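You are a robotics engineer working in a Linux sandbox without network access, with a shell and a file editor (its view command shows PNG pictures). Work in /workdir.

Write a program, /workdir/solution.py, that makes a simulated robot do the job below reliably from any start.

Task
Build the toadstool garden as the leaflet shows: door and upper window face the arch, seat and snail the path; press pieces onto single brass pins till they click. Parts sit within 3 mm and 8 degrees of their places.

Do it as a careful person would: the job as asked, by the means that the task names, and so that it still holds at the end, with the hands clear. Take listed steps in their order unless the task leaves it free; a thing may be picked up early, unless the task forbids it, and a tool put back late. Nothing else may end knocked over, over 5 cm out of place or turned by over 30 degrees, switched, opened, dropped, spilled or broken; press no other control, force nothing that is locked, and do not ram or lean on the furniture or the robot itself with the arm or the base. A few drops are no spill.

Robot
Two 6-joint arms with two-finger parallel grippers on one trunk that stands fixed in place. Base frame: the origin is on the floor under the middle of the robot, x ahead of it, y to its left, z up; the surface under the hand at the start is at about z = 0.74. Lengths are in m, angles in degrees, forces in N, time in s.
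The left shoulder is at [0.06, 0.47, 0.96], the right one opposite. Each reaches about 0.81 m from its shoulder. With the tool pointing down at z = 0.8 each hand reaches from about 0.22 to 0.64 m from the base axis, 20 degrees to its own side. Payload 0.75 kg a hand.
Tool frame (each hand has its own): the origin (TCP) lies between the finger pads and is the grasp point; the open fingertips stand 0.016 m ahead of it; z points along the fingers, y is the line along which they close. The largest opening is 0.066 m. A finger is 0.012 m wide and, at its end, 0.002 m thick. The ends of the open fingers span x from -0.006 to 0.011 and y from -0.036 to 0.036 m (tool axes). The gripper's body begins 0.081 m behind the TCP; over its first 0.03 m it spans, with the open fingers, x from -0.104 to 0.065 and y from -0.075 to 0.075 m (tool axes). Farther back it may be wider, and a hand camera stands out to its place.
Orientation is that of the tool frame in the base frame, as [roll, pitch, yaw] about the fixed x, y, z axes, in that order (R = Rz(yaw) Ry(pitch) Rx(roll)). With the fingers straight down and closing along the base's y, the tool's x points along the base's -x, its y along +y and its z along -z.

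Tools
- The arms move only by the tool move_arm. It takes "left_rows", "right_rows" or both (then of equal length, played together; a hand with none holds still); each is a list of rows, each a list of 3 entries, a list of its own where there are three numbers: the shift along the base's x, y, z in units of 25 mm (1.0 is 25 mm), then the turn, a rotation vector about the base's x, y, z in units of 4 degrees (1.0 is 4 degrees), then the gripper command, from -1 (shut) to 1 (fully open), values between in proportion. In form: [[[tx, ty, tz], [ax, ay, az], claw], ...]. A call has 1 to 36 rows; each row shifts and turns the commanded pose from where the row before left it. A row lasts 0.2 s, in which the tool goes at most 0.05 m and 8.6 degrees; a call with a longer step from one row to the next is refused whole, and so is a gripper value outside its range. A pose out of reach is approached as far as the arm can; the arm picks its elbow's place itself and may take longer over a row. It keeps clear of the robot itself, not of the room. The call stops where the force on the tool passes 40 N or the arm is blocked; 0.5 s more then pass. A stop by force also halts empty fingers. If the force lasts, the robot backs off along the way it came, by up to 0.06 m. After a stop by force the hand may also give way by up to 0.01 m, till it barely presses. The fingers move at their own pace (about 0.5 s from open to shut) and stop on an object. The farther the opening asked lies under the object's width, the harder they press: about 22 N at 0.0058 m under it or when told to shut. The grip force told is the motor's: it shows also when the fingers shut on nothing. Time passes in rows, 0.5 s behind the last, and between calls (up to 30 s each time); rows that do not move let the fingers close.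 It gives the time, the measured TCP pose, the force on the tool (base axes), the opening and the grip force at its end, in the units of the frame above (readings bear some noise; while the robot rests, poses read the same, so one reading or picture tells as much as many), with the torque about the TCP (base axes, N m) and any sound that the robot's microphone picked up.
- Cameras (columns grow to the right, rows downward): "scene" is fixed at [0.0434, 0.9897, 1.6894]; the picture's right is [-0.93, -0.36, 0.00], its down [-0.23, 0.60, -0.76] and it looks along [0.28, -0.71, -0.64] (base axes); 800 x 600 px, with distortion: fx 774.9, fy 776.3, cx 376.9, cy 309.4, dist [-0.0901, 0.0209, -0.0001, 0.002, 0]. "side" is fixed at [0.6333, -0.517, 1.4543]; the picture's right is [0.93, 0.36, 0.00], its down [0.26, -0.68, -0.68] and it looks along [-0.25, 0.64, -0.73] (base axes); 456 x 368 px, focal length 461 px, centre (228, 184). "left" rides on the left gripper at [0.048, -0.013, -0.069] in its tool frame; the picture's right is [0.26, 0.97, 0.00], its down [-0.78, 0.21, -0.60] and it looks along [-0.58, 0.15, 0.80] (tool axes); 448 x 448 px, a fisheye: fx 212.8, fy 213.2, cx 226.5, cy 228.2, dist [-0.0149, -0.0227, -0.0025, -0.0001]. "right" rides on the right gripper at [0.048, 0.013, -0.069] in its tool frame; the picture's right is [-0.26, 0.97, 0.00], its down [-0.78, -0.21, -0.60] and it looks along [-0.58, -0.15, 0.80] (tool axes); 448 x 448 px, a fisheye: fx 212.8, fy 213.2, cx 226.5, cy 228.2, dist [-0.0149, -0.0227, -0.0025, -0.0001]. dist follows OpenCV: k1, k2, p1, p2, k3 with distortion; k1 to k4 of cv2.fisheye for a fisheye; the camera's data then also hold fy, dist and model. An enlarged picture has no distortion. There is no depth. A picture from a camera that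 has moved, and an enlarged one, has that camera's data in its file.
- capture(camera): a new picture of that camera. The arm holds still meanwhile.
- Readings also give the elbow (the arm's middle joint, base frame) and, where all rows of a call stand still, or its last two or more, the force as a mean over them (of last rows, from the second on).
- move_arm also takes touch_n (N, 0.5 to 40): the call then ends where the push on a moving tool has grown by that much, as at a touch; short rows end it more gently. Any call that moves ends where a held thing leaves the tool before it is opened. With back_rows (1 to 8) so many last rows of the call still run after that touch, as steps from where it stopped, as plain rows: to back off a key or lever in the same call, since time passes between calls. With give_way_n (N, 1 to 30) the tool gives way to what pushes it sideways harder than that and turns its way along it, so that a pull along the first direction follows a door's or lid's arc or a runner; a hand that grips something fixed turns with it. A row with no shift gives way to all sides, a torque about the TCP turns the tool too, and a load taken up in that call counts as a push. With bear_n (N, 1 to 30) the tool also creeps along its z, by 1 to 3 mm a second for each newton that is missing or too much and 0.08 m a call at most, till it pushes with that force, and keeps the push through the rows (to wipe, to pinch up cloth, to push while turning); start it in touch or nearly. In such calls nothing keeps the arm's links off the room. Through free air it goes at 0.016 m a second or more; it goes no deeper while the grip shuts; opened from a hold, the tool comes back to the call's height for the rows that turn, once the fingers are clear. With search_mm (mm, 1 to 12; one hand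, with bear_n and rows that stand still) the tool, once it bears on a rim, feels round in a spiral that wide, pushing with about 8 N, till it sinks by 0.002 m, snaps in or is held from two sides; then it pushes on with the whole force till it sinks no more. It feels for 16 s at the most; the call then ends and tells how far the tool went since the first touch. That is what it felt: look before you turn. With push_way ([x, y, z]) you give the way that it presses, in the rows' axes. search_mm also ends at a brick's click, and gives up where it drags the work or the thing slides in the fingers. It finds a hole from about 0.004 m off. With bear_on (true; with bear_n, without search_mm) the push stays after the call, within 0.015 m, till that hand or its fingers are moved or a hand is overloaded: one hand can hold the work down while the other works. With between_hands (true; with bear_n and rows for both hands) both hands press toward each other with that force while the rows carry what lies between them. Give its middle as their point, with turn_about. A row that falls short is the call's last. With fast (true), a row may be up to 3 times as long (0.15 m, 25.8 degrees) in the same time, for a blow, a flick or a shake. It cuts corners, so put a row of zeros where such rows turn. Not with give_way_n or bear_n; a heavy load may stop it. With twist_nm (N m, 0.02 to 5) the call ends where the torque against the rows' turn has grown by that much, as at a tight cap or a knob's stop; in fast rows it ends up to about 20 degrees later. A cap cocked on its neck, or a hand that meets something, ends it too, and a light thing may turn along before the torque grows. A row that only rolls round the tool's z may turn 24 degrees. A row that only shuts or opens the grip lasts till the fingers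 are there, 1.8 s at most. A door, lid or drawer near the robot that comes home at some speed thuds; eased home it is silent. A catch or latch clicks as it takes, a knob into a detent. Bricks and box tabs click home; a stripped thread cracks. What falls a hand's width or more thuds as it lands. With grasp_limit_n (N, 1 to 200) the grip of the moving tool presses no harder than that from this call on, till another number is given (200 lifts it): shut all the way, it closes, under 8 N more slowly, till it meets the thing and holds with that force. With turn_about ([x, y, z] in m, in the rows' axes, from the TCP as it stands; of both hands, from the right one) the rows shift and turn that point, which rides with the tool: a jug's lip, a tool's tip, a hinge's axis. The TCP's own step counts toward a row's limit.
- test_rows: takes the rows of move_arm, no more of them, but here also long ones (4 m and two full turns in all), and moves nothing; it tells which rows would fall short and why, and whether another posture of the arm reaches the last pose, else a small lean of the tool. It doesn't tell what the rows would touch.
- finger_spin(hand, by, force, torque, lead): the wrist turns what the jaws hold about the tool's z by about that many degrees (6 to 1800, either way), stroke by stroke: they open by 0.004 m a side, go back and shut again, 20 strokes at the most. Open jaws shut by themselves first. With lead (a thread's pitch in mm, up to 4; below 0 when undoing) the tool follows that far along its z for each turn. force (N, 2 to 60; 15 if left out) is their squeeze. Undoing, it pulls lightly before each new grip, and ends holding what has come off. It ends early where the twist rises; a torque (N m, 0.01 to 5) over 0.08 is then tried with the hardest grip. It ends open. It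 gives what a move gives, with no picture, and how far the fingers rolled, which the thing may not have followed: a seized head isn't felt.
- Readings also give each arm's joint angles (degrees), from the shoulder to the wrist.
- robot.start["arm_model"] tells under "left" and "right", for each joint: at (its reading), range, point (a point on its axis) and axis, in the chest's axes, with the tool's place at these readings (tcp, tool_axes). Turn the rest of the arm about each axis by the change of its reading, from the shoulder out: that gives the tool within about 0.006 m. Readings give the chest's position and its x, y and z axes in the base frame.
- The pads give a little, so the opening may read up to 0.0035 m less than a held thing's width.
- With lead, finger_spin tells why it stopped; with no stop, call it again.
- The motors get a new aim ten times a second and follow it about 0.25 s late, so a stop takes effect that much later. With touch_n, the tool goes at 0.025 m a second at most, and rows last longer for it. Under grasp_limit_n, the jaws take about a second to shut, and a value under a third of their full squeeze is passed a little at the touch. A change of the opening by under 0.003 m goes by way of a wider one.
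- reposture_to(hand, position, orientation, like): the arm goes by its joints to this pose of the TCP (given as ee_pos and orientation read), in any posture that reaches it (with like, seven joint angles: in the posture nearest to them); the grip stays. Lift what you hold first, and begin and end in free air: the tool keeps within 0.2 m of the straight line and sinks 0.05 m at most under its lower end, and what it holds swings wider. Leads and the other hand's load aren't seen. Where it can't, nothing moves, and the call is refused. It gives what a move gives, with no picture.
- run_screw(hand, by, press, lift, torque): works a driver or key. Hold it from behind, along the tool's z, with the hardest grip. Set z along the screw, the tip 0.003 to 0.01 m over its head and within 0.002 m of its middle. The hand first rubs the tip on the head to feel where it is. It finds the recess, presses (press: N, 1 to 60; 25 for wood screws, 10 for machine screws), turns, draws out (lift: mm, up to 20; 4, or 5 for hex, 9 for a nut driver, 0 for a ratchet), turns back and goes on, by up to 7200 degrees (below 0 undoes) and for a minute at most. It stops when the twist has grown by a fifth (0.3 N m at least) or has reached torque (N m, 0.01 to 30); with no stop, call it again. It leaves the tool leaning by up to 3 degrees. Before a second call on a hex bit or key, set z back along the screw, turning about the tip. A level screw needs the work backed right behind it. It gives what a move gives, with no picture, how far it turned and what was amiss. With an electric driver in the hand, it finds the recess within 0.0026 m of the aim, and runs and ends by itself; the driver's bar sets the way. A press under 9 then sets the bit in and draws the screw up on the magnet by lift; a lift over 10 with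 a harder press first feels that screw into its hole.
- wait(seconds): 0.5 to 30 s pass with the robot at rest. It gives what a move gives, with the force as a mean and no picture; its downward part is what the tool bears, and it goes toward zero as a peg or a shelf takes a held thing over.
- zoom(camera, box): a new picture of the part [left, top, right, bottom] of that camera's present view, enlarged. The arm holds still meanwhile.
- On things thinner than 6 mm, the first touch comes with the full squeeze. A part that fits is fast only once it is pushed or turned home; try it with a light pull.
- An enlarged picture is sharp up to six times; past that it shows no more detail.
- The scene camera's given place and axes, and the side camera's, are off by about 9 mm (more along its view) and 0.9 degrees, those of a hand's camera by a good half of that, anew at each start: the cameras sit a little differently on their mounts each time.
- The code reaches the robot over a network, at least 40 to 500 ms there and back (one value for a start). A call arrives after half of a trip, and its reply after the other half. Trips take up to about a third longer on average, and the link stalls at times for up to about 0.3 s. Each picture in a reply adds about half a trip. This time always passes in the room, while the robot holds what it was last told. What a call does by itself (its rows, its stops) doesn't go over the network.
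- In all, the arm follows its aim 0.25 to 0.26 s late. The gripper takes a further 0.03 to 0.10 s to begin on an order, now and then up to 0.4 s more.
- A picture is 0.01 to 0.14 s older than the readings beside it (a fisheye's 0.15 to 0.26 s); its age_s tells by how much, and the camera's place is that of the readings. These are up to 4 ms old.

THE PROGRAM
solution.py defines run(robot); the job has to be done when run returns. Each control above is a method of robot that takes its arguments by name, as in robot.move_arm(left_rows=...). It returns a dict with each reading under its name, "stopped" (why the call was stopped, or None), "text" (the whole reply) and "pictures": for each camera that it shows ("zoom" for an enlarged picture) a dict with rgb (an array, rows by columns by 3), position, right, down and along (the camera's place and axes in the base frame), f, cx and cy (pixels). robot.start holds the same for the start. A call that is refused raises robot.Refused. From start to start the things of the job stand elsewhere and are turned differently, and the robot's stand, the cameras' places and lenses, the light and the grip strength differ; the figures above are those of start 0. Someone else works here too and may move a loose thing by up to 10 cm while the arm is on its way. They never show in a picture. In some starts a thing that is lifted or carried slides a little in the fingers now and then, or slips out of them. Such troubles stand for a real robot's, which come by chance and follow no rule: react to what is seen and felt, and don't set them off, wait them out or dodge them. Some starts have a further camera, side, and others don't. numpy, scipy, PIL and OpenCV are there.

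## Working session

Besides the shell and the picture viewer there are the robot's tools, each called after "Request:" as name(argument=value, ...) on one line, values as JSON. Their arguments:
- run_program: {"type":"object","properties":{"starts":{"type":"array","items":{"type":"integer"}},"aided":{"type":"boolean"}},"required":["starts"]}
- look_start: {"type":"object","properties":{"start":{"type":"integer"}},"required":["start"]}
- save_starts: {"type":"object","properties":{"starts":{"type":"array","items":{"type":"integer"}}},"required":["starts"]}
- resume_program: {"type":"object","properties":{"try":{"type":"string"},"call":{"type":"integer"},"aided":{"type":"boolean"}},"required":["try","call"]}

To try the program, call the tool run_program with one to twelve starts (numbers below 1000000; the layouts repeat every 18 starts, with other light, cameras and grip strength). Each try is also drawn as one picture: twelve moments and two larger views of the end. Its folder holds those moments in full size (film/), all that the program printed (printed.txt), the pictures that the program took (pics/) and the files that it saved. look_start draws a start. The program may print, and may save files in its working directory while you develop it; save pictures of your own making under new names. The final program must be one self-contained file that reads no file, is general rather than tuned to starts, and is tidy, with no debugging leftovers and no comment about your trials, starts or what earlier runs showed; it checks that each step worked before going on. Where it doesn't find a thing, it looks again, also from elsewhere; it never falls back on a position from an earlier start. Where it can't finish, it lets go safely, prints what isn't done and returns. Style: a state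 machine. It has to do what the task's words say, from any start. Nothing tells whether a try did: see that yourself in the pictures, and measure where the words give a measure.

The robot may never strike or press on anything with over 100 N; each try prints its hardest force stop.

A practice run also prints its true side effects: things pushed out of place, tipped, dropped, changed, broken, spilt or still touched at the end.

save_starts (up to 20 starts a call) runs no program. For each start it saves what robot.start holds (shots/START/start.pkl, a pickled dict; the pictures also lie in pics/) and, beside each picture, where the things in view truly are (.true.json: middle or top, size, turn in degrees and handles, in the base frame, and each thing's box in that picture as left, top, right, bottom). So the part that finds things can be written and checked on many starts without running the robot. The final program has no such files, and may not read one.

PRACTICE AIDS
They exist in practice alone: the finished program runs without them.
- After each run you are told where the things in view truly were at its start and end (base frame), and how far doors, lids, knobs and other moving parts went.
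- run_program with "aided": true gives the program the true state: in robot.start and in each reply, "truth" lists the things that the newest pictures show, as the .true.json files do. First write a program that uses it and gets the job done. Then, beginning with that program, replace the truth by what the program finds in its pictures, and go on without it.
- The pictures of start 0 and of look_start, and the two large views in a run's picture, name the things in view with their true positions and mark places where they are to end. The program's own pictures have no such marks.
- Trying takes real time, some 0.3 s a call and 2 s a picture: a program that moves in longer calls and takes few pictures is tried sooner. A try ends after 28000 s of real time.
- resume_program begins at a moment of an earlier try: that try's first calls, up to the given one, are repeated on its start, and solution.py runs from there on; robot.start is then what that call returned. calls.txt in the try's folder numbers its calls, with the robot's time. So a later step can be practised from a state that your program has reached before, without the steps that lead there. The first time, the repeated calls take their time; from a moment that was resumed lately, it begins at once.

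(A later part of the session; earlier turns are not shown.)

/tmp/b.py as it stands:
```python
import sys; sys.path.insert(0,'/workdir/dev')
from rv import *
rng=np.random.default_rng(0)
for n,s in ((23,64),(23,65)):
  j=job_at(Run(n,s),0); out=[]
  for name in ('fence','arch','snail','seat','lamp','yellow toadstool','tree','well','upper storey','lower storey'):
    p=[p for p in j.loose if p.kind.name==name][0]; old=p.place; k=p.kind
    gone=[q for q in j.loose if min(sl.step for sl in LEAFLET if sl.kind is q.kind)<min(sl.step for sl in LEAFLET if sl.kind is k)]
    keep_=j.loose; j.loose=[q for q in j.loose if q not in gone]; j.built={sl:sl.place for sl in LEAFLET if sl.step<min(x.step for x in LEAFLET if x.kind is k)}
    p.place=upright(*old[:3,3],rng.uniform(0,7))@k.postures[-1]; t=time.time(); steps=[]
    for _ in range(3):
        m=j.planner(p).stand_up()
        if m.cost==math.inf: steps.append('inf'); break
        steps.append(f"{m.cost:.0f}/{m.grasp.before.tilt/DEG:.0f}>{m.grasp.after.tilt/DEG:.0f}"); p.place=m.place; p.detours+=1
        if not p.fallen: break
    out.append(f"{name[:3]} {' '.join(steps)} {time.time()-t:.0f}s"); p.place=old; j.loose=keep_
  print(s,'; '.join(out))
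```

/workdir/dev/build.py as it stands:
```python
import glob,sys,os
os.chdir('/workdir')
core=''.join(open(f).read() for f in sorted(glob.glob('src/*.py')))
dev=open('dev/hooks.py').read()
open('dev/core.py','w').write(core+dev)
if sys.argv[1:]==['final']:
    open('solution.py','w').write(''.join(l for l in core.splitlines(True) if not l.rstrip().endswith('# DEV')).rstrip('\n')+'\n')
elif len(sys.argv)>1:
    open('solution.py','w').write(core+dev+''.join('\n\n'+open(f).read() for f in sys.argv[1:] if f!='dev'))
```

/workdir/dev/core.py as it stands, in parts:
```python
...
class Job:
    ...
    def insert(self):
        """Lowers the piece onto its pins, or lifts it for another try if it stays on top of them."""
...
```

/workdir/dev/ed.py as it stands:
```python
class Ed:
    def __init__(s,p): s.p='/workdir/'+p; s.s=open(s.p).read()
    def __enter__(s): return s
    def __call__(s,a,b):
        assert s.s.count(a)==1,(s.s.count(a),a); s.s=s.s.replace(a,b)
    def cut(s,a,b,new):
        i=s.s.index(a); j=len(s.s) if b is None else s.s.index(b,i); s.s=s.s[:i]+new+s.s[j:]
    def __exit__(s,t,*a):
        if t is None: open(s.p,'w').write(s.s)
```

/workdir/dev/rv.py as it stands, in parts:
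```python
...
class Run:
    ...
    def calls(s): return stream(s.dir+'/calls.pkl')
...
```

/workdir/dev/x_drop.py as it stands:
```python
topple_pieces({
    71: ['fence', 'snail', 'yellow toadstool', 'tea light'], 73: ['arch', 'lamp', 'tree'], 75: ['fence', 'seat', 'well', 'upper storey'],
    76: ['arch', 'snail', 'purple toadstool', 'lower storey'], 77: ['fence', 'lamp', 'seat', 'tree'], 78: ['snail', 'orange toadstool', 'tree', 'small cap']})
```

```bash
cd /workdir; cat src/g_arm.py
```

```text
# ---------------------------------------------------------------- the arms

JOINT_LOW = np.array([-120, -60, 2, -100, 8, -168]) * DEG
JOINT_HIGH = np.array([120, 69.3, 150, 100, 122, 168]) * DEG
PARKED = np.array([5, -5, 95, 0, 85, 0]) * DEG
EASY_REACH, LONGEST_REACH = 0.588, 0.6      # from the shoulder to the wrist
JOINT_PLAY = np.array([0.29, 0.74, 0.5, 0.14, 0.14, 0.2]) * DEG    # friction lets a command lead its joint by this
JOINT_STIFFNESS = np.array([60, 255, 230, 40, 40, 10])             # N m per radian
DROOP_PER_METRE = np.array([0, 2.3, 2.4, 0, 0, 0]) * DEG
FULL_OPENING = 66 * MM
PAD = np.array([4.2, 0, 10]) * MM   # the middle of the pads in the tool's frame
TRIAL_SHIFTS = box(*[np.linspace(-1, 1, 13)] * 3)

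# A finger's sections: (z, inner y, outer y, least x, greatest x) in the tool's frame, shut.
FINGER = [(16, 0.3, 1.5, -0.8, 9.3), (-33, 6, 24, -23, 24.5), (-42, 7, 26, -27, 29), (-72, 9, 26, -20, 20)]


def finger_points(opening):
    """Corners of both fingers in the tool's frame, in millimetres."""
    finger = np.vstack([box((left, right), (inner, outer), (z,)) for z, inner, outer, left, right in FINGER])
    finger[:, 1] += opening / MM / 2
    return finger, finger * (1, -1, 1)


def claw_for(opening):
    return 2 * opening / FULL_OPENING - 1


class Arm:
    """One arm with its camera. Poses are true poses; root, offsets and mount turn readings into them."""

    def __init__(self, robot, side):
        self.robot, self.side = robot, side
        self.sign = 1 if side == "left" else -1
        model = robot.start["arm_model"][side]
        points = np.array(model["point"])
        upper = points[3] - points[1]
        self.shoulder = points[1] + robot.start["chest position"]
        self.upper, self.fore = norm(upper), norm(points[5] - points[3])
        self.hand = norm(model["tcp"] - points[5])
        self.crook = math.atan2(norm(upper[:2]), upper[2]) - model["at"][1] * DEG
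        self.offsets, self.root = np.zeros(6), np.eye(4)
        self.take(robot.start)
        self.lens = robot.start["pictures"][side]
        axes = np.array([self.lens[name] for name in ("right", "down", "along")]).T
        self.mount = inv(self.read_pose) @ pose(self.lens["position"], Rotation.from_matrix(axes).as_matrix())
        self.told_mount = self.mount
        self.gain = np.ones(3)
        self.aim = self.read_pose
        self.lead = np.zeros(6)
        self.aim_guessed = False
        self.claw = 1.0
        self.clicked = False

    # ---- kinematics

    def frames(self, joints):
        """The tool's pose, and each joint's axis and a point on it."""
        waist = rot((0, 0, joints[0]))
        slope = joints[1] + self.crook
        elbow = self.shoulder + waist @ (math.sin(slope), 0, math.cos(slope)) * self.upper
        fore = waist @ rot((0, joints[1] + joints[2] - math.pi / 2, 0)) @ rot((joints[3], 0, 0))
        wrist = elbow + fore[:, 0] * self.fore
        hand = fore @ rot((0, joints[4], 0)) @ rot((joints[5], 0, 0)) @ rot((0, math.pi / 2, 0))
        axes = np.array([(0, 0, 1), waist[:, 1], waist[:, 1], fore[:, 0], fore[:, 1], hand[:, 2]])
        points = np.array([self.shoulder, self.shoulder, elbow, wrist, wrist, wrist])
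        return pose(wrist + hand[:, 2] * self.hand, hand), axes, points

    def forward(self, joints):
        return self.root @ self.frames(joints)[0]

    def inverse(self, tool):
        return self.solve(inv(self.root) @ tool)

    def solve(self, tool):
        x, y, z = tool[:3, 3] - tool[:3, 2] * self.hand - self.shoulder
        out = math.hypot(x, y)
        cosine = min((out ** 2 + z ** 2 - self.upper ** 2 - self.fore ** 2) / (2 * self.upper * self.fore), 1)
        bend = math.acos(cosine)
        waist, elbow = math.atan2(y, x), bend + self.crook
        shoulder = math.atan2(out, z) - math.atan2(self.fore * math.sin(bend), self.upper + self.fore * cosine) - self.crook
        fore = rot((0, 0, waist)) @ rot((0, shoulder + elbow - math.pi / 2, 0))
        wrist = fore.T @ tool[:3, :3] @ rot((0, -math.pi / 2, 0))
        return np.array([waist, shoulder, elbow, math.atan2(wrist[1, 0], -wrist[2, 0]),
                         math.acos(np.clip(wrist[0, 0], -1, 1)), math.atan2(wrist[0, 1], wrist[0, 2])])

    def stretch(self, tool):
        return norm(tool[:3, 3] - tool[:3, 2] * self.hand - self.shoulder)

    def reaches(self, tool, limit=EASY_REACH):
        if self.stretch(tool) > limit:
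            return False
        joints = self.inverse(tool)
        return bool(((joints > JOINT_LOW) & (joints < JOINT_HIGH)).all())

    def bearing(self, point):
        return math.atan2(point[1] - self.shoulder[1], point[0] - self.shoulder[0])

    def take(self, reply):
        self.reply = reply
        turn = Rotation.from_euler("xyz", reply[self.side + "_orientation"], degrees=True).as_matrix()
        self.read_pose = pose(reply[self.side + "_ee_pos"], turn)
        self.opening = reply[self.side + "_opening"]
        told = np.delete(reply[self.side + "_joint angles"], 2) * DEG * np.where([1, 0, 0, 1, 0, 1], -self.sign, 1)
        self.read_joints = told + np.clip(self.solve(self.read_pose) - told, -0.05 * DEG, 0.05 * DEG)

    @property
    def joints(self):
        return self.read_joints + self.offsets

    @property
    def tool(self):
        return self.forward(self.joints)

    @property
    def parked(self):
        return self.forward(PARKED * (-self.sign, 1, 1, 1, 1, 1))

    # ---- motion

    def command_for(self, joints, lead):
        """The angles to command so that the joints stop at the given angles."""
        tool, axes, points = self.frames(joints)
        levers = -np.cross(axes, tool[:3, 3] - 0.12 * tool[:3, 2] - points)[:, 2]
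        return joints - self.offsets - DROOP_PER_METRE * levers + lead

    def play(self, commands):
        """Runs through commanded poses."""
        rows = []
        for command in commands:
            step = gap(self.aim, command).round(7)
            count = int(max(norm(step[:3]) / 0.048, norm(step[3:]) / (8.4 * DEG))) + 1
            step /= count
            rows += [[(step[:3] / 0.025).tolist(), (step[3:] / (4 * DEG)).tolist(), float(self.claw)]] * count
            self.aim = command
        for first in range(0, len(rows), 36):
            self.take(self.robot.move_arm(**{self.side + "_rows": rows[first:first + 36]}))
            for sound in re.findall(r"heard:.*", self.reply["text"]):
                self.clicked = "pop" not in sound and ("snap" in sound or self.clicked)
            heard(self.reply)  # DEV
            if self.reply["stopped"]:
                self.forget_aim()
                if "left the tool" in self.reply["stopped"] and self.claw > claw_for(0):
                    return self.play(commands[-1:])
                raise Trouble("the arm was stopped: " + self.reply["stopped"])

    def forget_aim(self):
        """After a stop, the robot takes the measured pose for the commanded one."""
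        self.aim, self.aim_guessed = self.read_pose, True
        self.lead = np.clip(self.solve(self.aim) - self.command_for(self.joints, 0), -JOINT_PLAY, JOINT_PLAY)

    def follow(self, path, trimmed=False):
        """Moves through joint angles, taking up each joint's play where it turns round.

        A trimmed move also makes up for what the joints miss their aim by now.
        """
        trim = (self.solve(self.aim) - self.command_for(self.joints, self.lead)) * trimmed
        commands, before = [], self.joints
        for joints in path + path[-1:]:
            self.lead = np.clip(self.lead + (joints - before) * JOINT_PLAY / (0.1 * DEG), -JOINT_PLAY, JOINT_PLAY)
            commands.append(self.frames(self.command_for(joints, self.lead) + trim)[0])
            before = joints
        self.play(commands)

    def slide(self, tool, stride=10 * MM):
        """A short and straight move."""
        self.follow(self.line(self.tool, tool, stride), trimmed=True)

    def slopes(self, point):
        """How a point of the tool's frame shifts, and how the tool turns, with each joint."""
        tool, axes, pivots = self.frames(self.joints)
        return np.c_[np.cross(axes, apply(tool, point) - pivots), axes]

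    def urge(self, command, touching):
        """Changes the commanded pose a little and notes how far each command then leads its joint."""
        change, before = self.solve(command) - self.solve(self.aim), self.joints
        self.play([command])
        moved = self.joints - before
        self.lead = self.lead + change - moved
        if not touching:
            driven = (moved * change > 0) & (np.minimum(np.abs(moved), np.abs(change)) > 0.1 * DEG)
            self.lead += 0.7 * driven * (np.sign(moved) * JOINT_PLAY - self.lead)
            self.lead = np.clip(self.lead, -JOINT_PLAY, JOINT_PLAY)

    def miss(self, tool, point):
        return apply(tool, point) - apply(self.tool, point)

    def steer(self, tool, point, touching=False):
        """Brings a point of the tool's frame to where it is in this pose, above all sideways.

        Rows that turn the tool scatter, so this is a pure shift, chosen with the joints' play in mind.
        """
        slopes = self.slopes(point)
        per_shift = np.linalg.inv(slopes)[:3]
        wanted = np.r_[self.miss(tool, point), gap(self.tool, tool)[3:]]
        leeway = np.array([0.22 * MM, 0.22 * MM, 0.6 * MM, 1.0 * DEG, 1.0 * DEG, 1.0 * DEG])
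        best = wanted[:3]
        for spread in np.array([12, 4, 1.2, 0.3]) * MM:
            shifts = best + spread * TRIAL_SHIFTS
            leads = self.lead + shifts @ per_shift
            slack = np.clip(leads, -JOINT_PLAY, JOINT_PLAY)
            costs = ((((leads - slack) @ slopes - wanted) / leeway) ** 2).sum(1)
            costs += (((slack - self.lead) / (0.7 * DEG)) ** 2).sum(1)
            best = shifts[costs.argmin()]
        self.urge(pose(best) @ self.aim, touching)
        log('    steer', wanted[:3] / MM, best / MM, '->', self.miss(tool, point) / MM, gap(self.tool, tool)[3:] / DEG)  # DEV

    def descend(self, tool, point, tolerance):
        """Comes down to a pose in short steps, and hardly at all while the point is off to a side.

        It gives up where something bears the hand.
        """
        heights = []
        for _ in range(20):
            miss = self.miss(tool, point)
            aside, height = norm(miss[:2]), -miss[2]
            heights.append(height)
            if aside < tolerance and height < MM:
                return True
            if len(heights) > 4 and min(heights[-4:]) > max(heights[-5] - MM, 1.5 * MM):
                return False
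            stride = 2 * MM if aside > tolerance + height / 6 else min(height / 2 + MM, 10 * MM)
            self.steer(raised(tool, max(height - stride, 0)), point)
        return False

    def press(self, point, force, readiness=1.0):
        """Bears straight down at a point of the tool's frame, each joint about to move as a descent needs."""
        slopes = self.slopes(point)
        descent = -np.linalg.inv(slopes)[2]
        lead = -force * slopes[:, 2] / JOINT_STIFFNESS + readiness * JOINT_PLAY * np.tanh(descent / 0.5)
        self.urge(self.frames(self.solve(self.aim) + lead - self.lead)[0], touching=True)

    def ease(self):
        """Stops pressing, so that the hand stays where it is when the fingers open."""
        self.press(PAD, 0, readiness=0.5)

    def set_fingers(self, opening):
        self.claw = claw_for(opening)
        self.play([self.aim])

    def within_reach(self, tool):
        """The pose, drawn towards the shoulder as far as it is out of reach."""
        wrist = tool[:3, 3] - tool[:3, 2] * self.hand - self.shoulder
        out = norm(wrist[:2])
        excess = max(0.0, out - math.sqrt((LONGEST_REACH + MM) ** 2 - wrist[2] ** 2))
        return pose(-wrist * (1, 1, 0) * excess / out) @ tool

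    def line(self, start, end, stride):
        step = gap(start, end)
        count = int(max(norm(step[:3]), 0.25 * norm(step[3:])) / stride) + 1
        return [self.inverse(self.within_reach(nudged(start, step * k / count))) for k in range(1, count + 1)]

    def swing(self, start, end):
        count = int(np.max(np.abs(end - start) / (np.array([4, 4, 6, 8, 8, 8]) * DEG))) + 1
        return list(np.linspace(start, end, count + 1)[1:])

    def reposture(self, tool):
        """Goes to a pose in free air, and so makes the commanded pose known again."""
        self.lead = np.zeros(6)
        self.aim = self.frames(self.command_for(self.inverse(tool), self.lead))[0]
        self.take(self.robot.reposture_to(
            hand=self.side, position=self.aim[:3, 3].tolist(),
            orientation=Rotation.from_matrix(self.aim[:3, :3]).as_euler("xyz", degrees=True).tolist()))

    def travel(self, goal, room, load=(), opening=None):
        """Goes straight up, across above everything on the way, and straight down; the fingers move up there."""
        points = np.vstack([hand_points(width)[::3] for width in {self.opening, opening or self.opening}] + list(load))
        start = self.tool
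        level = min(start[2, 3], goal[2, 3])
        for _ in range(6):
            def lifted(tool):
                return self.within_reach(raised(tool, max(0.0, level - tool[2, 3])))
            ends = [self.inverse(lifted(tool)) for tool in (start, goal)]
            across = [lifted(self.forward(joints)) for joints in [ends[0]] + self.swing(*ends)]
            needs = [room.lift_needed(apply(tool, points)) + tool[2, 3] for tool in across]
            short = [need for need, tool in zip(needs, across) if need > tool[2, 3] + MM]
            if not short:
                break
            level = max(short)
        rise, path = self.line(start, across[0], 0.025), [self.inverse(tool) for tool in across + across[-1:]]
        if opening is not None and claw_for(opening) != self.claw:
            self.follow(rise)
            self.claw, rise = claw_for(opening), []
        self.follow(rise + path + self.line(across[-1], goal, 0.02))
        if self.aim_guessed:
            self.aim, self.aim_guessed = self.frames(self.command_for(self.joints, self.lead))[0], False

    # ---- camera

    def snap(self, point, half_angle):
        """An enlarged picture about the direction of a point."""
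        camera = self.tool @ self.mount
        x, y, z = apply(inv(camera), point)
        off = math.hypot(x, y) + 1e-9
        middle = np.array([x, y]) / off * min(math.atan2(off, z), 62 * DEG - 1.2 * half_angle) * self.lens["f"]
        middle += self.lens["cx"], self.lens["cy"]
        half = half_angle * self.lens["f"]
        reply = self.robot.zoom(camera=self.side, box=np.r_[middle - half, middle + half].round().astype(int).tolist())
        hand = [Solid("black", apply(inv(self.mount), points * MM) / MM) for points in finger_points(self.opening)]
        keep_shot(self, reply)  # DEV
        return Picture(reply["pictures"]["zoom"], camera, self.gain, hand)

    def viewpoint(self, point, distance, heading, slant, dip=14 * DEG):
        """The tool pose that shows a point from this distance and direction, dip above the picture's middle."""
        camera = hand_axes(heading, slant + dip) @ rot((0, 0, math.pi / 2))
        sight = hand_axes(heading, slant)[:, 2]
        return pose(point - distance * sight, camera) @ inv(self.mount)


def calibrate(sightings, base):
    """Fits the arms' errors to (arm, joint readings, camera pose on the base) triples.

    Returns the base's pose and how badly the sightings fit, where 1 is usual.
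    """
    arms = list(dict.fromkeys(arm for arm, _, _ in sightings))
    per_arm = np.r_[np.array([1.5, 0.7, 0.7, 3, 2, 3]) * DEG, [4 * MM] * 3, [0.4 * DEG] * 3,
                    np.array([2.5, 2.5, 1.5]) * MM, np.array([0.4, 0.4, 0.01]) * DEG]
    spread = np.r_[50 * MM, 50 * MM, 1.5 * MM, 20 * DEG, np.tile(per_arm, len(arms))]
    noise = np.array([0.25 * MM] * 3 + [0.07 * DEG] * 3)

    def unpack(values):
        values = values * spread
        place = upright(*(base[:3, 3] + values[:3]), yaw_of(base) + values[3])
        return place, {arm: (own[:6], nudged(arm.told_mount, own[6:12]),
                             nudged(pose(arm.shoulder), own[12:]) @ pose(-arm.shoulder))
                       for arm, own in zip(arms, values[4:].reshape(-1, 18))}

    def misses(values):
        place, found = unpack(values)
        errors = []
        for arm, joints, camera in sightings:
            offsets, mount, root = found[arm]
            errors.append(gap(root @ arm.frames(joints + offsets)[0] @ mount, place @ camera) / noise)
        return np.concatenate(errors + [values])

    values = least_squares(misses, np.zeros(len(spread)), max_nfev=6).x
    solution = least_squares(misses, values, loss="soft_l1", f_scale=2, max_nfev=6)
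    place, found = unpack(solution.x)
    for arm in arms:
        arm.offsets, arm.mount, arm.root = found[arm]
    return place, np.sqrt(np.mean(solution.fun ** 2))
```

```bash
cd /workdir; python - <<'E'
import sys; sys.path.insert(0,'dev')
from ed import Ed
with Ed('src/i_room.py') as e:
    e("np.abs(across[between]).max()","np.abs(across[between]).max(initial=0)")
E
python dev/build.py dev dev/x_drop.py; cd dev; time timeout 550 python /tmp/b.py
```

```text
64 fen 14/-32>58 1s; arc 14/0>0 6/-35>55 2s; sna 11/42>-46 1s; sea 2/35>-46 3s; lam 3/45>-46 3s; yel 11/33>33 2/-19>58 7s; tre 3/-9>-9 3/-41>58 3s; wel 3/0>0 3/-32>58 6s; upp 4/9>9 4/53>-46 3s; low 3/-2>-2 2/-34>58 2s
65 fen inf 1s; arc 11/-20>-20 5/-32>58 2s; sna 15/-30>58 2s; sea inf 4s; lam 8/21>21 3/-33>58 5s; yel 1/-19>58 4s; tre 3/-41>58 1s; wel 5/-20>-20 2/-32>58 5s; upp 5/-11>-11 4/53>-46 3s; low 2/-2>-2 2/-34>58 2s
real	1m6.170s
user	1m6.374s
sys	0m0.305s
```

Request:
run_program(starts=[71,73,75,76,77,78], aided=true)

```text
start 71: the program ran to its end; ended at 1397 s after 999 calls; force stops 0; side effects: none; picture: runs/024_start71/film.png
truly, at the start (base frame, m): garden base middle [0.482, 0.112, 0.753], turned -90.0 degrees; picket fence middle [0.391, -0.103, 0.755], turned -113.0 degrees; picket fence middle [0.616, -0.095, 0.755], turned -97.0 degrees; picket fence middle [0.626, 0.116, 0.755], turned -68.0 degrees; picket fence middle [0.562, -0.123, 0.755], turned 97.0 degrees; rose arch middle [0.506, -0.078, 0.768], turned -65.0 degrees; blue garden seat middle [0.348, 0.0, 0.755], turned -141.0 degrees; orange snail middle [0.671, -0.144, 0.756], turned -138.0 degrees; battery tea light middle [0.331, 0.066, 0.757], turned -99.0 degrees; lower cottage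 storey middle [0.43, 0.329, 0.763], turned -69.0 degrees; upper cottage storey middle [0.319, 0.264, 0.767], turned 168.0 degrees; red cottage roof middle [0.59, 0.333, 0.771], turned -90.0 degrees; stone well middle [0.455, -0.063, 0.75], turned 134.0 degrees; tiny yellow toadstool middle [0.309, -0.06, 0.758], turned -6.0 degrees; tiny purple toadstool middle [0.344, 0.13, 0.758], turned -17.0 degrees; tiny orange toadstool middle [0.274, 0.11, 0.758], turned 15.0 degrees
truly, at the end (base frame, m): garden base middle [0.482, 0.112, 0.753], turned -90.0 degrees; picket fence middle [0.446, 0.006, 0.773], turned 179.0 degrees; picket fence middle [0.446, 0.218, 0.773], turned 0.0 degrees; picket fence middle [0.41, 0.167, 0.773], turned -90.0 degrees; picket fence middle [0.41, 0.057, 0.773], turned 88.0 degrees; rose arch middle [0.41, 0.112, 0.786], turned -90.0 degrees; blue garden seat middle [0.448, 0.079, 0.773], turned 180.0 degrees; orange snail middle [0.498, 0.016, 0.774], turned -90.0 degrees; battery tea light middle [0.514, 0.112, 0.775], turned -87.0 degrees; lower cottage storey middle [0.514, 0.112, 0.781], turned -90.0 degrees; upper cottage storey middle [0.514, 0.111, 0.824], turned -90.0 degrees; red cottage roof middle [0.514, 0.111, 0.872], turned -122.0 degrees; stone well middle [0.448, 0.039, 0.768], turned 175.0 degrees; tiny yellow toadstool middle [0.492, 0.184, 0.776], turned -171.0 degrees; tiny purple toadstool middle [0.446, 0.182, 0.776], turned -47.0 degrees; tiny orange toadstool middle [0.49, 0.057, 0.776], turned 90.0 degrees
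trouble: the fence has slipped out
trouble: the snail has slipped out
trouble: the yellow toadstool has slipped out
the garden is built
cpu 146 shots 199 MB 353

start 73: the program ran to its end; ended at 2170 s after 1145 calls; force stops 0; side effects: garden fir on the floor; picture: runs/024_start73/film.png
truly, at the start (base frame, m): garden base middle [0.482, 0.062, 0.753], turned -90.0 degrees; picket fence middle [0.612, -0.186, 0.755], turned 32.0 degrees; picket fence middle [0.368, -0.159, 0.755], turned 65.0 degrees; picket fence middle [0.321, 0.099, 0.755], turned 147.0 degrees; picket fence middle [0.491, -0.184, 0.755], turned -113.0 degrees; rose arch middle [0.522, -0.113, 0.768], turned -78.0 degrees; blue garden seat middle [0.636, -0.059, 0.755], turned 136.0 degrees; orange snail middle [0.626, -0.006, 0.756], turned 87.0 degrees; battery tea light middle [0.282, 0.33, 0.757], turned 86.0 degrees; lower cottage storey middle [0.351, 0.264, 0.763], turned 9.0 degrees; upper cottage storey middle [0.468, 0.259, 0.767], turned -89.0 degrees; red cottage roof middle [0.595, 0.271, 0.771], turned -101.0 degrees; stone well middle [0.294, -0.187, 0.75], turned 145.0 degrees; tiny yellow toadstool middle [0.423, -0.139, 0.758], turned -74.0 degrees; tiny purple toadstool middle [0.337, -0.013, 0.758], turned 152.0 degrees; tiny orange toadstool middle [0.36, -0.084, 0.758], turned -124.0 degrees
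truly, at the end (base frame, m): garden base middle [0.482, 0.062, 0.753], turned -90.0 degrees; picket fence middle [0.411, 0.007, 0.773], turned 90.0 degrees; picket fence middle [0.446, -0.044, 0.773], turned 0.0 degrees; picket fence middle [0.411, 0.117, 0.773], turned 90.0 degrees; picket fence middle [0.446, 0.168, 0.773], turned 0.0 degrees; rose arch middle [0.411, 0.063, 0.786], turned -91.0 degrees; blue garden seat middle [0.449, 0.029, 0.773], turned 179.0 degrees; orange snail middle [0.499, -0.034, 0.774], turned -90.0 degrees; battery tea light middle [0.514, 0.063, 0.775], turned -2.0 degrees; lower cottage storey middle [0.351, 0.264, 0.763], turned 9.0 degrees; upper cottage storey middle [0.468, 0.259, 0.767], turned -89.0 degrees; red cottage roof middle [0.595, 0.271, 0.771], turned -101.0 degrees; stone well middle [0.448, -0.011, 0.768], turned 128.0 degrees; tiny yellow toadstool middle [0.492, 0.134, 0.776], turned -133.0 degrees; tiny purple toadstool middle [0.446, 0.132, 0.776], turned 163.0 degrees; tiny orange toadstool middle [0.49, 0.007, 0.776], turned -104.0 degrees
trouble: the fingers missed the snail
trouble: the lamp has slipped out
trouble: the fingers missed the lamp
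trouble: the fingers missed the lamp
trouble: the tree has slipped out
trouble: no way was found to fetch the tree
trouble: no way was found to fetch the tree
trouble: no way was found to fetch the tree
not in place: tree, lower storey, upper storey, roof, small cap
cpu 209 shots 326 MB 350

start 75: the program ran to its end; ended at 1399 s after 825 calls; force stops 0; side effects: none; picture: runs/024_start75/film.png
truly, at the start (base frame, m): garden base middle [0.458, 0.012, 0.753], turned -86.0 degrees; picket fence middle [0.588, -0.269, 0.755], turned 100.0 degrees; picket fence middle [0.602, 0.122, 0.755], turned 141.0 degrees; picket fence middle [0.313, -0.248, 0.755], turned -156.0 degrees; picket fence middle [0.318, -0.087, 0.755], turned -3.0 degrees; rose arch middle [0.601, -0.041, 0.768], turned -72.0 degrees; blue garden seat middle [0.332, -0.145, 0.755], turned 89.0 degrees; orange snail middle [0.629, -0.127, 0.756], turned -64.0 degrees; battery tea light middle [0.326, 0.19, 0.757], turned -97.0 degrees; lower cottage storey middle [0.402, 0.21, 0.763], turned -63.0 degrees; upper cottage storey middle [0.486, 0.228, 0.767], turned -114.0 degrees; red cottage roof middle [0.592, 0.248, 0.771], turned -87.0 degrees; stone well middle [0.624, -0.188, 0.75], turned -104.0 degrees; tiny yellow toadstool middle [0.388, -0.204, 0.758], turned 134.0 degrees; tiny purple toadstool middle [0.315, -0.199, 0.758], turned 122.0 degrees; tiny orange toadstool middle [0.458, -0.198, 0.758], turned -121.0 degrees
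truly, at the end (base frame, m): garden base middle [0.458, 0.012, 0.753], turned -86.0 degrees; picket fence middle [0.391, -0.048, 0.773], turned 93.0 degrees; picket fence middle [0.384, 0.062, 0.773], turned 94.0 degrees; picket fence middle [0.429, -0.097, 0.773], turned -176.0 degrees; picket fence middle [0.415, 0.116, 0.773], turned 3.0 degrees; rose arch middle [0.387, 0.007, 0.786], turned -86.0 degrees; blue garden seat middle [0.427, -0.023, 0.773], turned -177.0 degrees; orange snail middle [0.481, -0.084, 0.774], turned -87.0 degrees; battery tea light middle [0.326, 0.19, 0.757], turned -97.0 degrees; lower cottage storey middle [0.402, 0.21, 0.763], turned -63.0 degrees; upper cottage storey middle [0.486, 0.228, 0.767], turned -114.0 degrees; red cottage roof middle [0.592, 0.248, 0.771], turned -87.0 degrees; stone well middle [0.625, -0.18, 0.754], turned -150.0 degrees; tiny yellow toadstool middle [0.463, 0.084, 0.776], turned -167.0 degrees; tiny purple toadstool middle [0.418, 0.079, 0.776], turned 108.0 degrees; tiny orange toadstool middle [0.47, -0.043, 0.776], turned -22.0 degrees
trouble: the fence has slipped out
trouble: the seat has slipped out
trouble: the well has slipped out
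trouble: no way was found to fetch the well
trouble: no way was found to fetch the well
trouble: no way was found to fetch the well
trouble: no way was found to fetch the well
not in place: well, tea light, tree, tree, lower storey, upper storey, roof, small cap
cpu 89 shots 239 MB 351

start 76: the program ran to its end; ended at 2344 s after 1539 calls; force stops 0; side effects: none; picture: runs/024_start76/film.png
truly, at the start (base frame, m): garden base middle [0.476, 0.07, 0.753], turned 89.0 degrees; picket fence middle [0.632, -0.169, 0.755], turned 120.0 degrees; picket fence middle [0.547, -0.189, 0.755], turned -136.0 degrees; picket fence middle [0.631, 0.145, 0.755], turned 12.0 degrees; picket fence middle [0.371, -0.104, 0.755], turned -93.0 degrees; rose arch middle [0.503, -0.121, 0.768], turned -113.0 degrees; blue garden seat middle [0.405, -0.182, 0.755], turned 36.0 degrees; orange snail middle [0.657, -0.077, 0.756], turned 75.0 degrees; battery tea light middle [0.272, 0.097, 0.757], turned -102.0 degrees; lower cottage storey middle [0.406, 0.245, 0.763], turned -80.0 degrees; upper cottage storey middle [0.498, 0.301, 0.767], turned -131.0 degrees; red cottage roof middle [0.618, 0.281, 0.771], turned -73.0 degrees; stone well middle [0.435, -0.133, 0.75], turned -101.0 degrees; tiny yellow toadstool middle [0.352, 0.058, 0.758], turned -104.0 degrees; tiny purple toadstool middle [0.297, -0.146, 0.758], turned -131.0 degrees; tiny orange toadstool middle [0.3, 0.191, 0.758], turned -56.0 degrees
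truly, at the end (base frame, m): garden base middle [0.476, 0.07, 0.753], turned 89.0 degrees; picket fence middle [0.55, 0.013, 0.773], turned 76.0 degrees; picket fence middle [0.51, -0.037, 0.773], turned 179.0 degrees; picket fence middle [0.548, 0.124, 0.773], turned -91.0 degrees; picket fence middle [0.513, 0.175, 0.773], turned 0.0 degrees; rose arch middle [0.546, 0.069, 0.786], turned -91.0 degrees; blue garden seat middle [0.509, 0.102, 0.773], turned -1.0 degrees; orange snail middle [0.46, 0.166, 0.774], turned 89.0 degrees; battery tea light middle [0.444, 0.07, 0.775], turned -88.0 degrees; lower cottage storey middle [0.443, 0.071, 0.781], turned 89.0 degrees; upper cottage storey middle [0.443, 0.071, 0.824], turned 90.0 degrees; red cottage roof middle [0.443, 0.071, 0.872], turned -103.0 degrees; stone well middle [0.511, 0.142, 0.768], turned -15.0 degrees; tiny yellow toadstool middle [0.465, -0.002, 0.776], turned -120.0 degrees; tiny purple toadstool middle [0.511, -0.001, 0.776], turned 49.0 degrees; tiny orange toadstool middle [0.468, 0.125, 0.776], turned 5.0 degrees
trouble: the arch has slipped out
trouble: the hand does not get down to the snail
trouble: the hand does not get down to the snail
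trouble: the hand does not get down to the snail
trouble: the snail has slipped out
trouble: the well is not where it was
trouble: the purple toadstool has slipped out
trouble: the lower storey has slipped out
the garden is built
cpu 169 shots 346 MB 349

start 77: the program ran to its end; ended at 1426 s after 1040 calls; force stops 0; side effects: none; picture: runs/024_start77/film.png
truly, at the start (base frame, m): garden base middle [0.487, -0.077, 0.753], turned -178.0 degrees; picket fence middle [0.709, -0.314, 0.755], turned -129.0 degrees; picket fence middle [0.656, -0.23, 0.755], turned 94.0 degrees; picket fence middle [0.426, -0.268, 0.755], turned 76.0 degrees; picket fence middle [0.479, -0.242, 0.755], turned -115.0 degrees; rose arch middle [0.597, -0.28, 0.768], turned -84.0 degrees; blue garden seat middle [0.49, -0.341, 0.755], turned -51.0 degrees; orange snail middle [0.574, -0.217, 0.756], turned -92.0 degrees; battery tea light middle [0.318, 0.142, 0.757], turned -91.0 degrees; lower cottage storey middle [0.394, 0.066, 0.763], turned -76.0 degrees; upper cottage storey middle [0.425, 0.158, 0.767], turned -101.0 degrees; red cottage roof middle [0.618, 0.077, 0.771], turned -92.0 degrees; stone well middle [0.283, -0.262, 0.75], turned -46.0 degrees; tiny yellow toadstool middle [0.288, -0.315, 0.758], turned 20.0 degrees; tiny purple toadstool middle [0.337, -0.356, 0.758], turned -176.0 degrees; tiny orange toadstool middle [0.575, -0.337, 0.758], turned 130.0 degrees
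truly, at the end (base frame, m): garden base middle [0.486, -0.077, 0.753], turned -178.0 degrees; picket fence middle [0.539, -0.005, 0.773], turned -178.0 degrees; picket fence middle [0.591, -0.038, 0.773], turned 91.0 degrees; picket fence middle [0.429, -0.008, 0.773], turned 2.0 degrees; picket fence middle [0.379, -0.045, 0.773], turned -89.0 degrees; rose arch middle [0.484, -0.006, 0.786], turned -178.0 degrees; blue garden seat middle [0.452, -0.046, 0.773], turned 92.0 degrees; orange snail middle [0.391, -0.098, 0.774], turned -177.0 degrees; battery tea light middle [0.487, -0.109, 0.775], turned -78.0 degrees; lower cottage storey middle [0.487, -0.108, 0.781], turned -179.0 degrees; upper cottage storey middle [0.488, -0.108, 0.824], turned -178.0 degrees; red cottage roof middle [0.488, -0.109, 0.872], turned -89.0 degrees; stone well middle [0.412, -0.046, 0.768], turned -78.0 degrees; tiny yellow toadstool middle [0.559, -0.085, 0.776], turned -74.0 degrees; tiny purple toadstool middle [0.555, -0.039, 0.776], turned -82.0 degrees; tiny orange toadstool middle [0.432, -0.087, 0.776], turned 162.0 degrees
trouble: the fence has slipped out
trouble: the seat has slipped out
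trouble: the lamp has slipped out
trouble: the fingers missed the lamp
trouble: the tree has slipped out
the garden is built
cpu 96 shots 238 MB 367

start 78: the program ran to its end; ended at 1245 s after 852 calls; force stops 0; side effects: none; picture: runs/024_start78/film.png
truly, at the start (base frame, m): garden base middle [0.482, 0.062, 0.753], turned -90.0 degrees; picket fence middle [0.336, -0.148, 0.755], turned -14.0 degrees; picket fence middle [0.403, -0.161, 0.755], turned 48.0 degrees; picket fence middle [0.64, 0.05, 0.755], turned -79.0 degrees; picket fence middle [0.355, 0.013, 0.755], turned 127.0 degrees; rose arch middle [0.487, -0.122, 0.768], turned -84.0 degrees; blue garden seat middle [0.498, -0.191, 0.755], turned 101.0 degrees; orange snail middle [0.366, 0.075, 0.756], turned -85.0 degrees; battery tea light middle [0.416, 0.321, 0.757], turned -167.0 degrees; lower cottage storey middle [0.383, 0.245, 0.763], turned -58.0 degrees; upper cottage storey middle [0.512, 0.319, 0.767], turned -101.0 degrees; red cottage roof middle [0.621, 0.26, 0.771], turned -177.0 degrees; stone well middle [0.372, -0.097, 0.75], turned -59.0 degrees; tiny yellow toadstool middle [0.611, -0.158, 0.758], turned 107.0 degrees; tiny purple toadstool middle [0.661, -0.195, 0.758], turned -87.0 degrees; tiny orange toadstool middle [0.64, -0.044, 0.758], turned -56.0 degrees
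truly, at the end (base frame, m): garden base middle [0.482, 0.062, 0.753], turned -90.0 degrees; picket fence middle [0.446, -0.044, 0.773], turned 0.0 degrees; picket fence middle [0.411, 0.007, 0.773], turned 90.0 degrees; picket fence middle [0.445, 0.168, 0.773], turned 0.0 degrees; picket fence middle [0.41, 0.118, 0.773], turned 90.0 degrees; rose arch middle [0.411, 0.062, 0.786], turned -91.0 degrees; blue garden seat middle [0.449, 0.03, 0.773], turned -180.0 degrees; orange snail middle [0.499, -0.034, 0.774], turned -89.0 degrees; battery tea light middle [0.416, 0.321, 0.757], turned -167.0 degrees; lower cottage storey middle [0.383, 0.245, 0.763], turned -58.0 degrees; upper cottage storey middle [0.512, 0.319, 0.767], turned -101.0 degrees; red cottage roof middle [0.621, 0.26, 0.771], turned -177.0 degrees; stone well middle [0.448, -0.011, 0.768], turned 18.0 degrees; tiny yellow toadstool middle [0.492, 0.134, 0.776], turned 178.0 degrees; tiny purple toadstool middle [0.446, 0.132, 0.776], turned -38.0 degrees; tiny orange toadstool middle [0.623, -0.038, 0.753], turned -147.0 degrees
trouble: the snail has slipped out
trouble: the orange toadstool has slipped out
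trouble: no way was found to fetch the orange toadstool
trouble: no way was found to fetch the orange toadstool
trouble: no way was found to fetch the orange toadstool
trouble: no way was found to fetch the orange toadstool
not in place: orange toadstool, tea light, tree, tree, lower storey, upper storey, roof, small cap
cpu 109 shots 225 MB 349
```

```bash
cd /workdir; grep -v "steer\|shot" runs/024_start76/log.txt | sed -n 3,75p | cut -c1-190
```

```text
176/88    marks upper storey 33.0 11.1 -135
176/88    marks lower storey 339.9 160.5 -83
176/88 survey 19 [('roof', 615, 278, -1), ('uppe', 495, 299, -135), ('lowe', 403, 244, -81), ('tea ', 267, 97, -2), ('tree', 332, 280, -7), ('tree', 344, 118, -4), ('smal', 313, 337, 5), ('w
190/89 ITEM fence (-106, -36, 0, 90) from [ 540.7 -191. ] right [-18.   0.  17.] tilt 20.0 cost 3.1
195/92   look 0.96 [ 0.7  0.2 -0.6 -0.  -0.  -0.1]
200/97   down [ 0.1  0.7  0.2 -0.2 -0.1  0.3]
201/98   shut 10.3 11.6 [ 0.4  2.6  0.6  0.2 -0.1  0.1]
206/101   held 0.74 126 [-1.1  0.3  0.   0.3 -0.1  0.9] 10.3
206/101   lawn [ 0.4 -0.1  0.3 -0.   0.  -0. ]
209/103   held 0.78 126 [-0.   0.  -0.1  0.2  0.2  0.1] 10.3
209/103   lawn [ 0.   0.1 -0.1  0.   0.   0.1]
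219/114   over [ 0.1 -0.4  9.6 -1.   1.1 -0.7]
223/118   in [-0.9 -0.1  0.6 -0.5  0.7 -0.7] False
224/119   press 2 [-0.5 -0.3  0.1 -0.4  0.6 -0.7] False
224/121   held 0.78 126 [-0.1 -0.   0.   0.1 -0.5  0. ] 10.4
224/121   lawn [ 0.3  0.1 -0.4  0.2  0.  -0. ]
224/121  SEATED fence 0 [-0.6 -0.3  0.2 -0.5  0.1 -0.7] False
228/123   left [ 0.7  0.2 -0.8 -0.4  0.1 -0.3]
228/124   lawn [-0.6  0.   0.3 -0.1  0.   0. ]
228/124  CHECK fence 0.99 [-0.5 -0.1  0.2  0.   0.  -0.4]
233/125 ITEM fence (106, -36, 0, 90) from [ 365.2 -106.1] left [18.  0. 17.] tilt 30.0 cost 3.42
239/128   look 0.98 [ 0.5  0.8  0.1 -0.   0.   0. ]
245/135   down [-0.2  0.2 -0.3 -0.4 -0.5 -0.3]
246/136   shut 10.5 11.6 [-1.1  0.5 -1.3 -0.4 -0.2 -0.3]
253/139   held 0.59 107 [-0.6 -0.5  0.2 -0.5  2.1  1.9] 10.5
253/139   lawn [-0.5 -0.3 -0.4 -0.   0.  -0. ]
255/141   held 0.61 101 [ 0.1 -0.  -0.2  0.2  0.2  0.2] 10.5
255/141   lawn [-0.   0.1  0.1  0.   0.   0. ]
264/149   over [ 0.1  0.1  9.5  0.6  1.2 -0.7]
265/151   in [ 2.5 -1.   9.2 -0.1 -0.1 -0.2] False
266/152   feel 2 [ 2.5 -1.1  9.1 -0.  -0.1 -0.4] False
267/153   feel 4 [ 2.9 -1.6  9.1 -0.  -0.2 -0.6] False
268/154   feel 6 [ 3.7 -1.7  9.1  0.  -0.3 -0.6] False
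268/154   RETRY
272/158   held 0.7 97 [-0.1 -0.1  0.1 -0.6  0.1  0.2] 10.5
272/158   lawn [ 0.3 -0.4  0.2 -0.1 -0.   0. ]
278/163   over [-0.  -0.5  9.5  0.6 -0.4 -0.1]
281/167   in [-0.1 -0.3  0.4  0.6 -0.6 -0.6] False
282/168   press 2 [ 0.1 -0.3 -0.1  0.5 -0.6 -0.5] False
283/170   held 0.66 97 [-0.  -0.  -0.2 -0.1  0.1 -0.1] 10.5
283/170   lawn [-0.3  0.3 -0.5  0.   0.1 -0. ]
283/170  SEATED fence 1 [ 0.2 -0.4  0.4  0.6 -0.4 -0.3] False
287/172   left [-1.9  1.2 -2.8  0.3  0.7  0.2]
287/173   lawn [ 0.1 -0.   0.2 -0.1  0.   0. ]
287/173  CHECK fence 1.0 [-0.2  0.   0.2 -0.1  0.2  0.8]
287/173 ITEM fence (55, -71, 0, 0) from [626.5 141.9] left [18.  0. 17.] tilt 40.0 cost 5.38
292/176   look 0.99 [-0.4 -0.  -1.5  0.  -0.  -0. ]
296/181   down [-0.1 -0.6  0.2  0.1  0.2  1.1]
298/182   shut 10.5 11.6 [ 0.2 -0.9 -0.   0.   0.3  1.2]
305/185   held 0.86 170 [ 0.  -0.1 -0.5  0.7  0.1  1. ] 10.5
305/185   lawn [-0.   0.3 -0.2 -0.   0.1 -0. ]
307/187   held 0.82 173 [-0.  -0.  -0.   0.  -0.1  0. ] 10.5
307/187   lawn [-0.   0.3 -0.2  0.1  0.1  0. ]
319/200   over [-0.3 -0.   9.   0.4  0.7 -0.1]
322/203   in [ 0.4 -0.4  7.1 -0.1 -0.  -0.3] False
323/204   feel 2 [ 0.   0.6  4.1  0.3  0.2 -0.3] False
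324/205   press 2 [-0.2  0.5  1.1  0.3  0.2 -0.4] False
325/207   held 0.86 172 [ 0.   0.   0.1  0.   0.2 -0. ] 10.5
325/207   lawn [ 0.  -0.   0.1 -0.   0.  -0. ]
325/207  SEATED fence 0 [-0.3  0.5  1.5  0.5  0.3 -0.5] False
329/209   left [-2.1  0.6 -4.5  0.2  0.6 -0.1]
329/210   lawn [-0.3  0.3 -0.5  0.   0.1 -0.1]
329/210  CHECK fence 0.96 [ 0.   0.4  0.3  0.1  0.2 -0.7]
334/211 ITEM fence (-55, -71, 0, 0) from [ 626.2 -171.8] right [-18.   0.  17.] tilt 40.0 cost 13.1
340/214   look 0.94 [ 0.9  1.1  0.1  0.  -0.  -0.1]
345/219   down [ 0.6  0.1  0.5  0.3 -0.8  0.3]
347/220   shut 10.1 11.6 [ 1.2  0.5  1.7  0.4 -0.7  0.4]
351/223   held 0.67 74 [-3.3  0.2  1.7  0.3 -3.1 -0. ] 10.1
351/223   lawn [ 0.8 -0.2  1.  -0.  -0.1  0.2]
354/225   held 0.62 77 [ 0.  -0.   0.   0.2  0.2 -0.1] 10.1
354/225   lawn [-0.1 -0.4 -1.2 -0.1 -0.  -0.1]
362/233   over [-0.2 -0.1 12.9 -0.1  0.  -1. ]
365/237   in [ 0.8 -0.8  4.4  0.3 -0.6 -1.4] False
```

```bash
cd /workdir; grep -v "steer\|shot" runs/024_start76/log.txt | sed -n 76,90p | cut -c1-150; cat > /tmp/c.py <<'E'
import sys,pickle; sys.path.insert(0,'/workdir/dev')
import numpy as np
run=sys.argv[1]
def load(f):
    with open(f,'rb') as h:
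        while 1:
            try: yield pickle.load(h)
            except EOFError: return
last={}
for i,(name,kw,r) in enumerate(load(f'/workdir/runs/{run}/calls.pkl')):
    for t in r.get('truth') or []:
        if sys.argv[2] in t['name']:
            p=np.array(t['middle'])
            if np.linalg.norm(p[:2]-np.array(eval(sys.argv[3])))<0.02:
                key=(tuple(p.round(3)),round(t.get('turn',t.get('turn_deg',0))))
                if key!=last.get(0): print(i+1,round(r['clock']),key); last[0]=key
E
python /tmp/c.py 024_start76 fence "(0.55,0.013)" | head -30
```

```text
366/238   press 2 [ 0.9 -0.8  3.5  0.5 -0.7 -1.3] False
367/239   press 4 [ 0.5 -0.9  2.2  0.7 -0.6 -1.3] False
368/240   press 7 [ 0.3 -1.   0.3  0.6 -0.8 -1. ] False
369/242   held 0.36 51 [-0.2  0.  -0.1  0.  -0.   0.1] 10.1
369/242   lawn [ 0.2 -0.   0.1 -0.   0.   0. ]
369/242  SEATED fence 0 [ 0.4 -0.5  0.7  0.4 -0.9 -0.9] False
372/244   left [-0.8 -0.2 -4.6 -0.5  0.3  0.2]
372/245   lawn [-0.2  0.1  0.2 -0.1 -0.   0. ]
372/245  CHECK fence 0.53 [ 0.2 -0.5  0.8  0.8 -0.8 -0.8]
372/245 ITEM arch aside [335.  -5.] from [ 497.8 -123.1] right [14.  0. 24.] tilt 10.0 cost 2.88
377/248   look 0.73 [ 0.2  0.5 -0.5 -0.  -0.   0.3]
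385/256   down [ 0.  -0.4  0.9  0.6 -1.1 -0.9]
386/257   shut 10.1 11.4 [-0.3 -0.4  0.6  0.6 -1.1 -0.9]
387/258 INJECT drop arch 0
398/263 TROUBLE the arch has slipped outTraceback (most recent call last):
  File "/tmp/c.py", line 13, in <module>
    p=np.array(t['middle'])
               ~^^^^^^^^^^
KeyError: 'middle'
```

```bash
cd /workdir; python - <<'E'
import pickle
with open('runs/024_start76/calls.pkl','rb') as h:
    for _ in range(30):
        n,k,r=pickle.load(h)
        if r.get('truth'): break
print(r['truth'][1])
E
sed -n 1,45p dev/rv.py | cut -c1-200
```

```text
{'name': 'picket fence', 'centre': [0.632, -0.169, 0.755], 'size': [0.048, 0.012, 0.03], 'yaw': 120.0, 'tilt': 0, 'foot_top_z': [0.74, 0.77]}
"""run viewer: Run(n,start).pic(i), .sheet([...])"""
from t1 import *
import glob,os
def stream(p):
    out=[]
    if not os.path.exists(p): return out
    with open(p,'rb') as f:
        while True:
            try: out.append(pickle.load(f))
            except EOFError: return out
K={k.name:k for k in KINDS}
class Run:
    def __init__(s,n,start=None):
        s.dir=glob.glob(f'/workdir/runs/{n:03d}_start{"*" if start is None else start}')[0]; s.shots=stream(s.dir+'/shots.pkl'); s.keep=stream(s.dir+'/keep.pkl'); s.start=pickle.load(open(s.dir+'/star
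        s.A={k:Arm(types.SimpleNamespace(start=s.start),k) for k in('left','right')}
        for t,i,a in s.keep:
            if t=='cal':
                s.base=a[0]
                for k,v in a[1].items(): s.A[k].offsets,s.A[k].mount,s.A[k].gain,s.A[k].root=v
    def pic(s,i):
        x=s.shots[i]; d=dict(x['data']); d['rgb']=cv2.imdecode(d['rgb'],1)
        return Picture(d,x['tool']@x['mount'],x['gain'],[Solid('black',apply(inv(x['mount']),p*MM)/MM) for p in finger_points(x['opening'])])
    def image(s,i,size=300,crop=1.0):
        p=s.pic(i); sc=2; im=cv2.resize((255*np.clip(p.rgb/240,0,1)**0.8).astype(np.uint8),None,fx=sc,fy=sc,interpolation=cv2.INTER_CUBIC); c=np.array([448,448])
        for t,j,a in s.keep:
            if j==i and len(a)==2 and isinstance(a[0],str):
                for q in ((trace(p,K[a[0]].shape,a[1],spacing=4).pixels+.5)*sc).astype(int): cv2.circle(im,tuple(q.tolist()),1 if crop<.7 else 2,(0,255,255),-1)
                c=(p.project(apply(a[1],(0,0,K[a[0]].height/2)))*sc).astype(int)
        h=int(448*crop); c=np.clip(c,h,896-h); im=cv2.resize(im[c[1]-h:c[1]+h,c[0]-h:c[0]+h],(size,size),interpolation=cv2.INTER_AREA)[::-1,::-1].copy()
        cv2.putText(im,str(i),(3,14),0,0.5,(255,255,0),1); return im
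    def calls(s): return stream(s.dir+'/calls.pkl')
def sheet(n,start,idx,cols=5,size=300,crop=1.0):
    r=Run(n,start); show([r.image(i,size,crop) for i in idx],cols)
def job_at(r,k=0):
    """Job rebuilt as it was after its k-th survey"""
    t,i,a=[x for x in r.keep if x[0]=='survey'][k]
    j=Job.__new__(Job); j.__dict__.update(Job(types.SimpleNamespace(start=r.start)).__dict__); j.arms=tuple(r.A.values()); j.base=a[1]; j.table=a[1][2,3]-LAWN_HEIGHT
    j.loose=[Piece(K[n],p) for n,p in a[0]]; j.built={LEAFLET[n]:p for n,p in a[2].items()}; j.pics=[r.pic(n) for n in range(i-(19 if int(r.dir.split('/')[-1][:3])>19 else 17),i+1)]
    j.mat=find_mat(j.pics,j.table); j.clutter=carve_clutter(j.pics,j.table,j.mat,[(p.kind.shape,p.place) for p in j.pieces()]+[(PLINTH,j.base)]); return j
def topview(j,clutter=True):
    W=[on_level(p,p.open_view.astype(np.float32),j.table) for p in j.pics]; im=sum(on_level(p,p.rgb,j.table)*w[...,None] for p,w in zip(j.pics,W))/(sum(W)[...,None]+1e-3)
    im=np.clip(im,0,255).astype(np.uint8); H=j.clutter; c=cv2.applyColorMap(np.clip((H-j.table)/0.2*255,0,255).astype(np.uint8),cv2.COLORMAP_JET)[...,::-1]; m=(H>j.table)&clutter
    im[m]=im[m]*0.55+c[m]*0.45; return im.transpose(1,0,2)[::-1,::-1].copy()
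if __name__=='__main__':
    a=sys.argv; sheet(int(a[1]),int(a[2]),eval(a[3]),*[eval(x) for x in a[4:]])
```

```bash
cd /workdir; sed -i "s/t\['middle'\]/t['centre']/; s/t.get('turn',t.get('turn_deg',0)))/t['yaw']),t['tilt']/; s/tuple(p.round(3))/tuple(p.round(3).tolist())/" /tmp/c.py; python /tmp/c.py 024_start76 fence "(0.55,0.013)" | head -30; grep -n "shot" runs/024_start76/log.txt | grep -E "^[0-9]+:3[4-7][0-9]/"
```

```text
222 351 ((0.545, 0.022, 0.818), 79, 2)
192:340/214    shot 58
201:351/223    shot 59
204:354/225    shot 60
224:369/242    shot 61
229:372/245    shot 62
233:377/248    shot 63Traceback (most recent call last):
  File "/tmp/c.py", line 16, in <module>
    if key!=last.get(0): print(i+1,round(r['clock']),key); last[0]=key
                                         ~^^^^^^^^^
KeyError: 'clock'
```

```bash
cd /workdir; sed -i "s/round(r\['clock'\])/round(r.get('clock',0))/" /tmp/c.py; python /tmp/c.py 024_start76 fence "(0.55,0.013)" | head -30; cd dev; python rv.py 24 76 "[59,60,61,62]" 4 300 0.7
```

```text
222 351 ((0.545, 0.022, 0.818), 79, 2)
223 0 ((0.545, 0.021, 0.818), 79, 2)
224 354 ((0.557, 0.011, 0.796), 78, 1)
226 355 ((0.55, 0.015, 0.791), 77, 1)
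227 356 ((0.549, 0.012, 0.783), 77, 1)
228 357 ((0.549, 0.014, 0.782), 77, 1)
230 359 ((0.551, 0.013, 0.786), 77, 0)
231 360 ((0.55, 0.016, 0.788), 77, 1)
232 361 ((0.551, 0.015, 0.788), 77, 0)
233 362 ((0.55, 0.013, 0.785), 77, 1)
234 363 ((0.55, 0.014, 0.782), 77, 1)
235 363 ((0.551, 0.013, 0.779), 77, 1)
236 364 ((0.551, 0.013, 0.778), 77, 1)
237 365 ((0.551, 0.013, 0.777), 77, 1)
238 366 ((0.551, 0.013, 0.776), 77, 1)
239 367 ((0.551, 0.013, 0.775), 77, 1)
240 368 ((0.55, 0.013, 0.773), 76, 1)
241 369 ((0.551, 0.013, 0.774), 76, 1)
243 371 ((0.551, 0.013, 0.773), 76, 0)
1157 1780 ((0.55, 0.013, 0.773), 76, 0)
```

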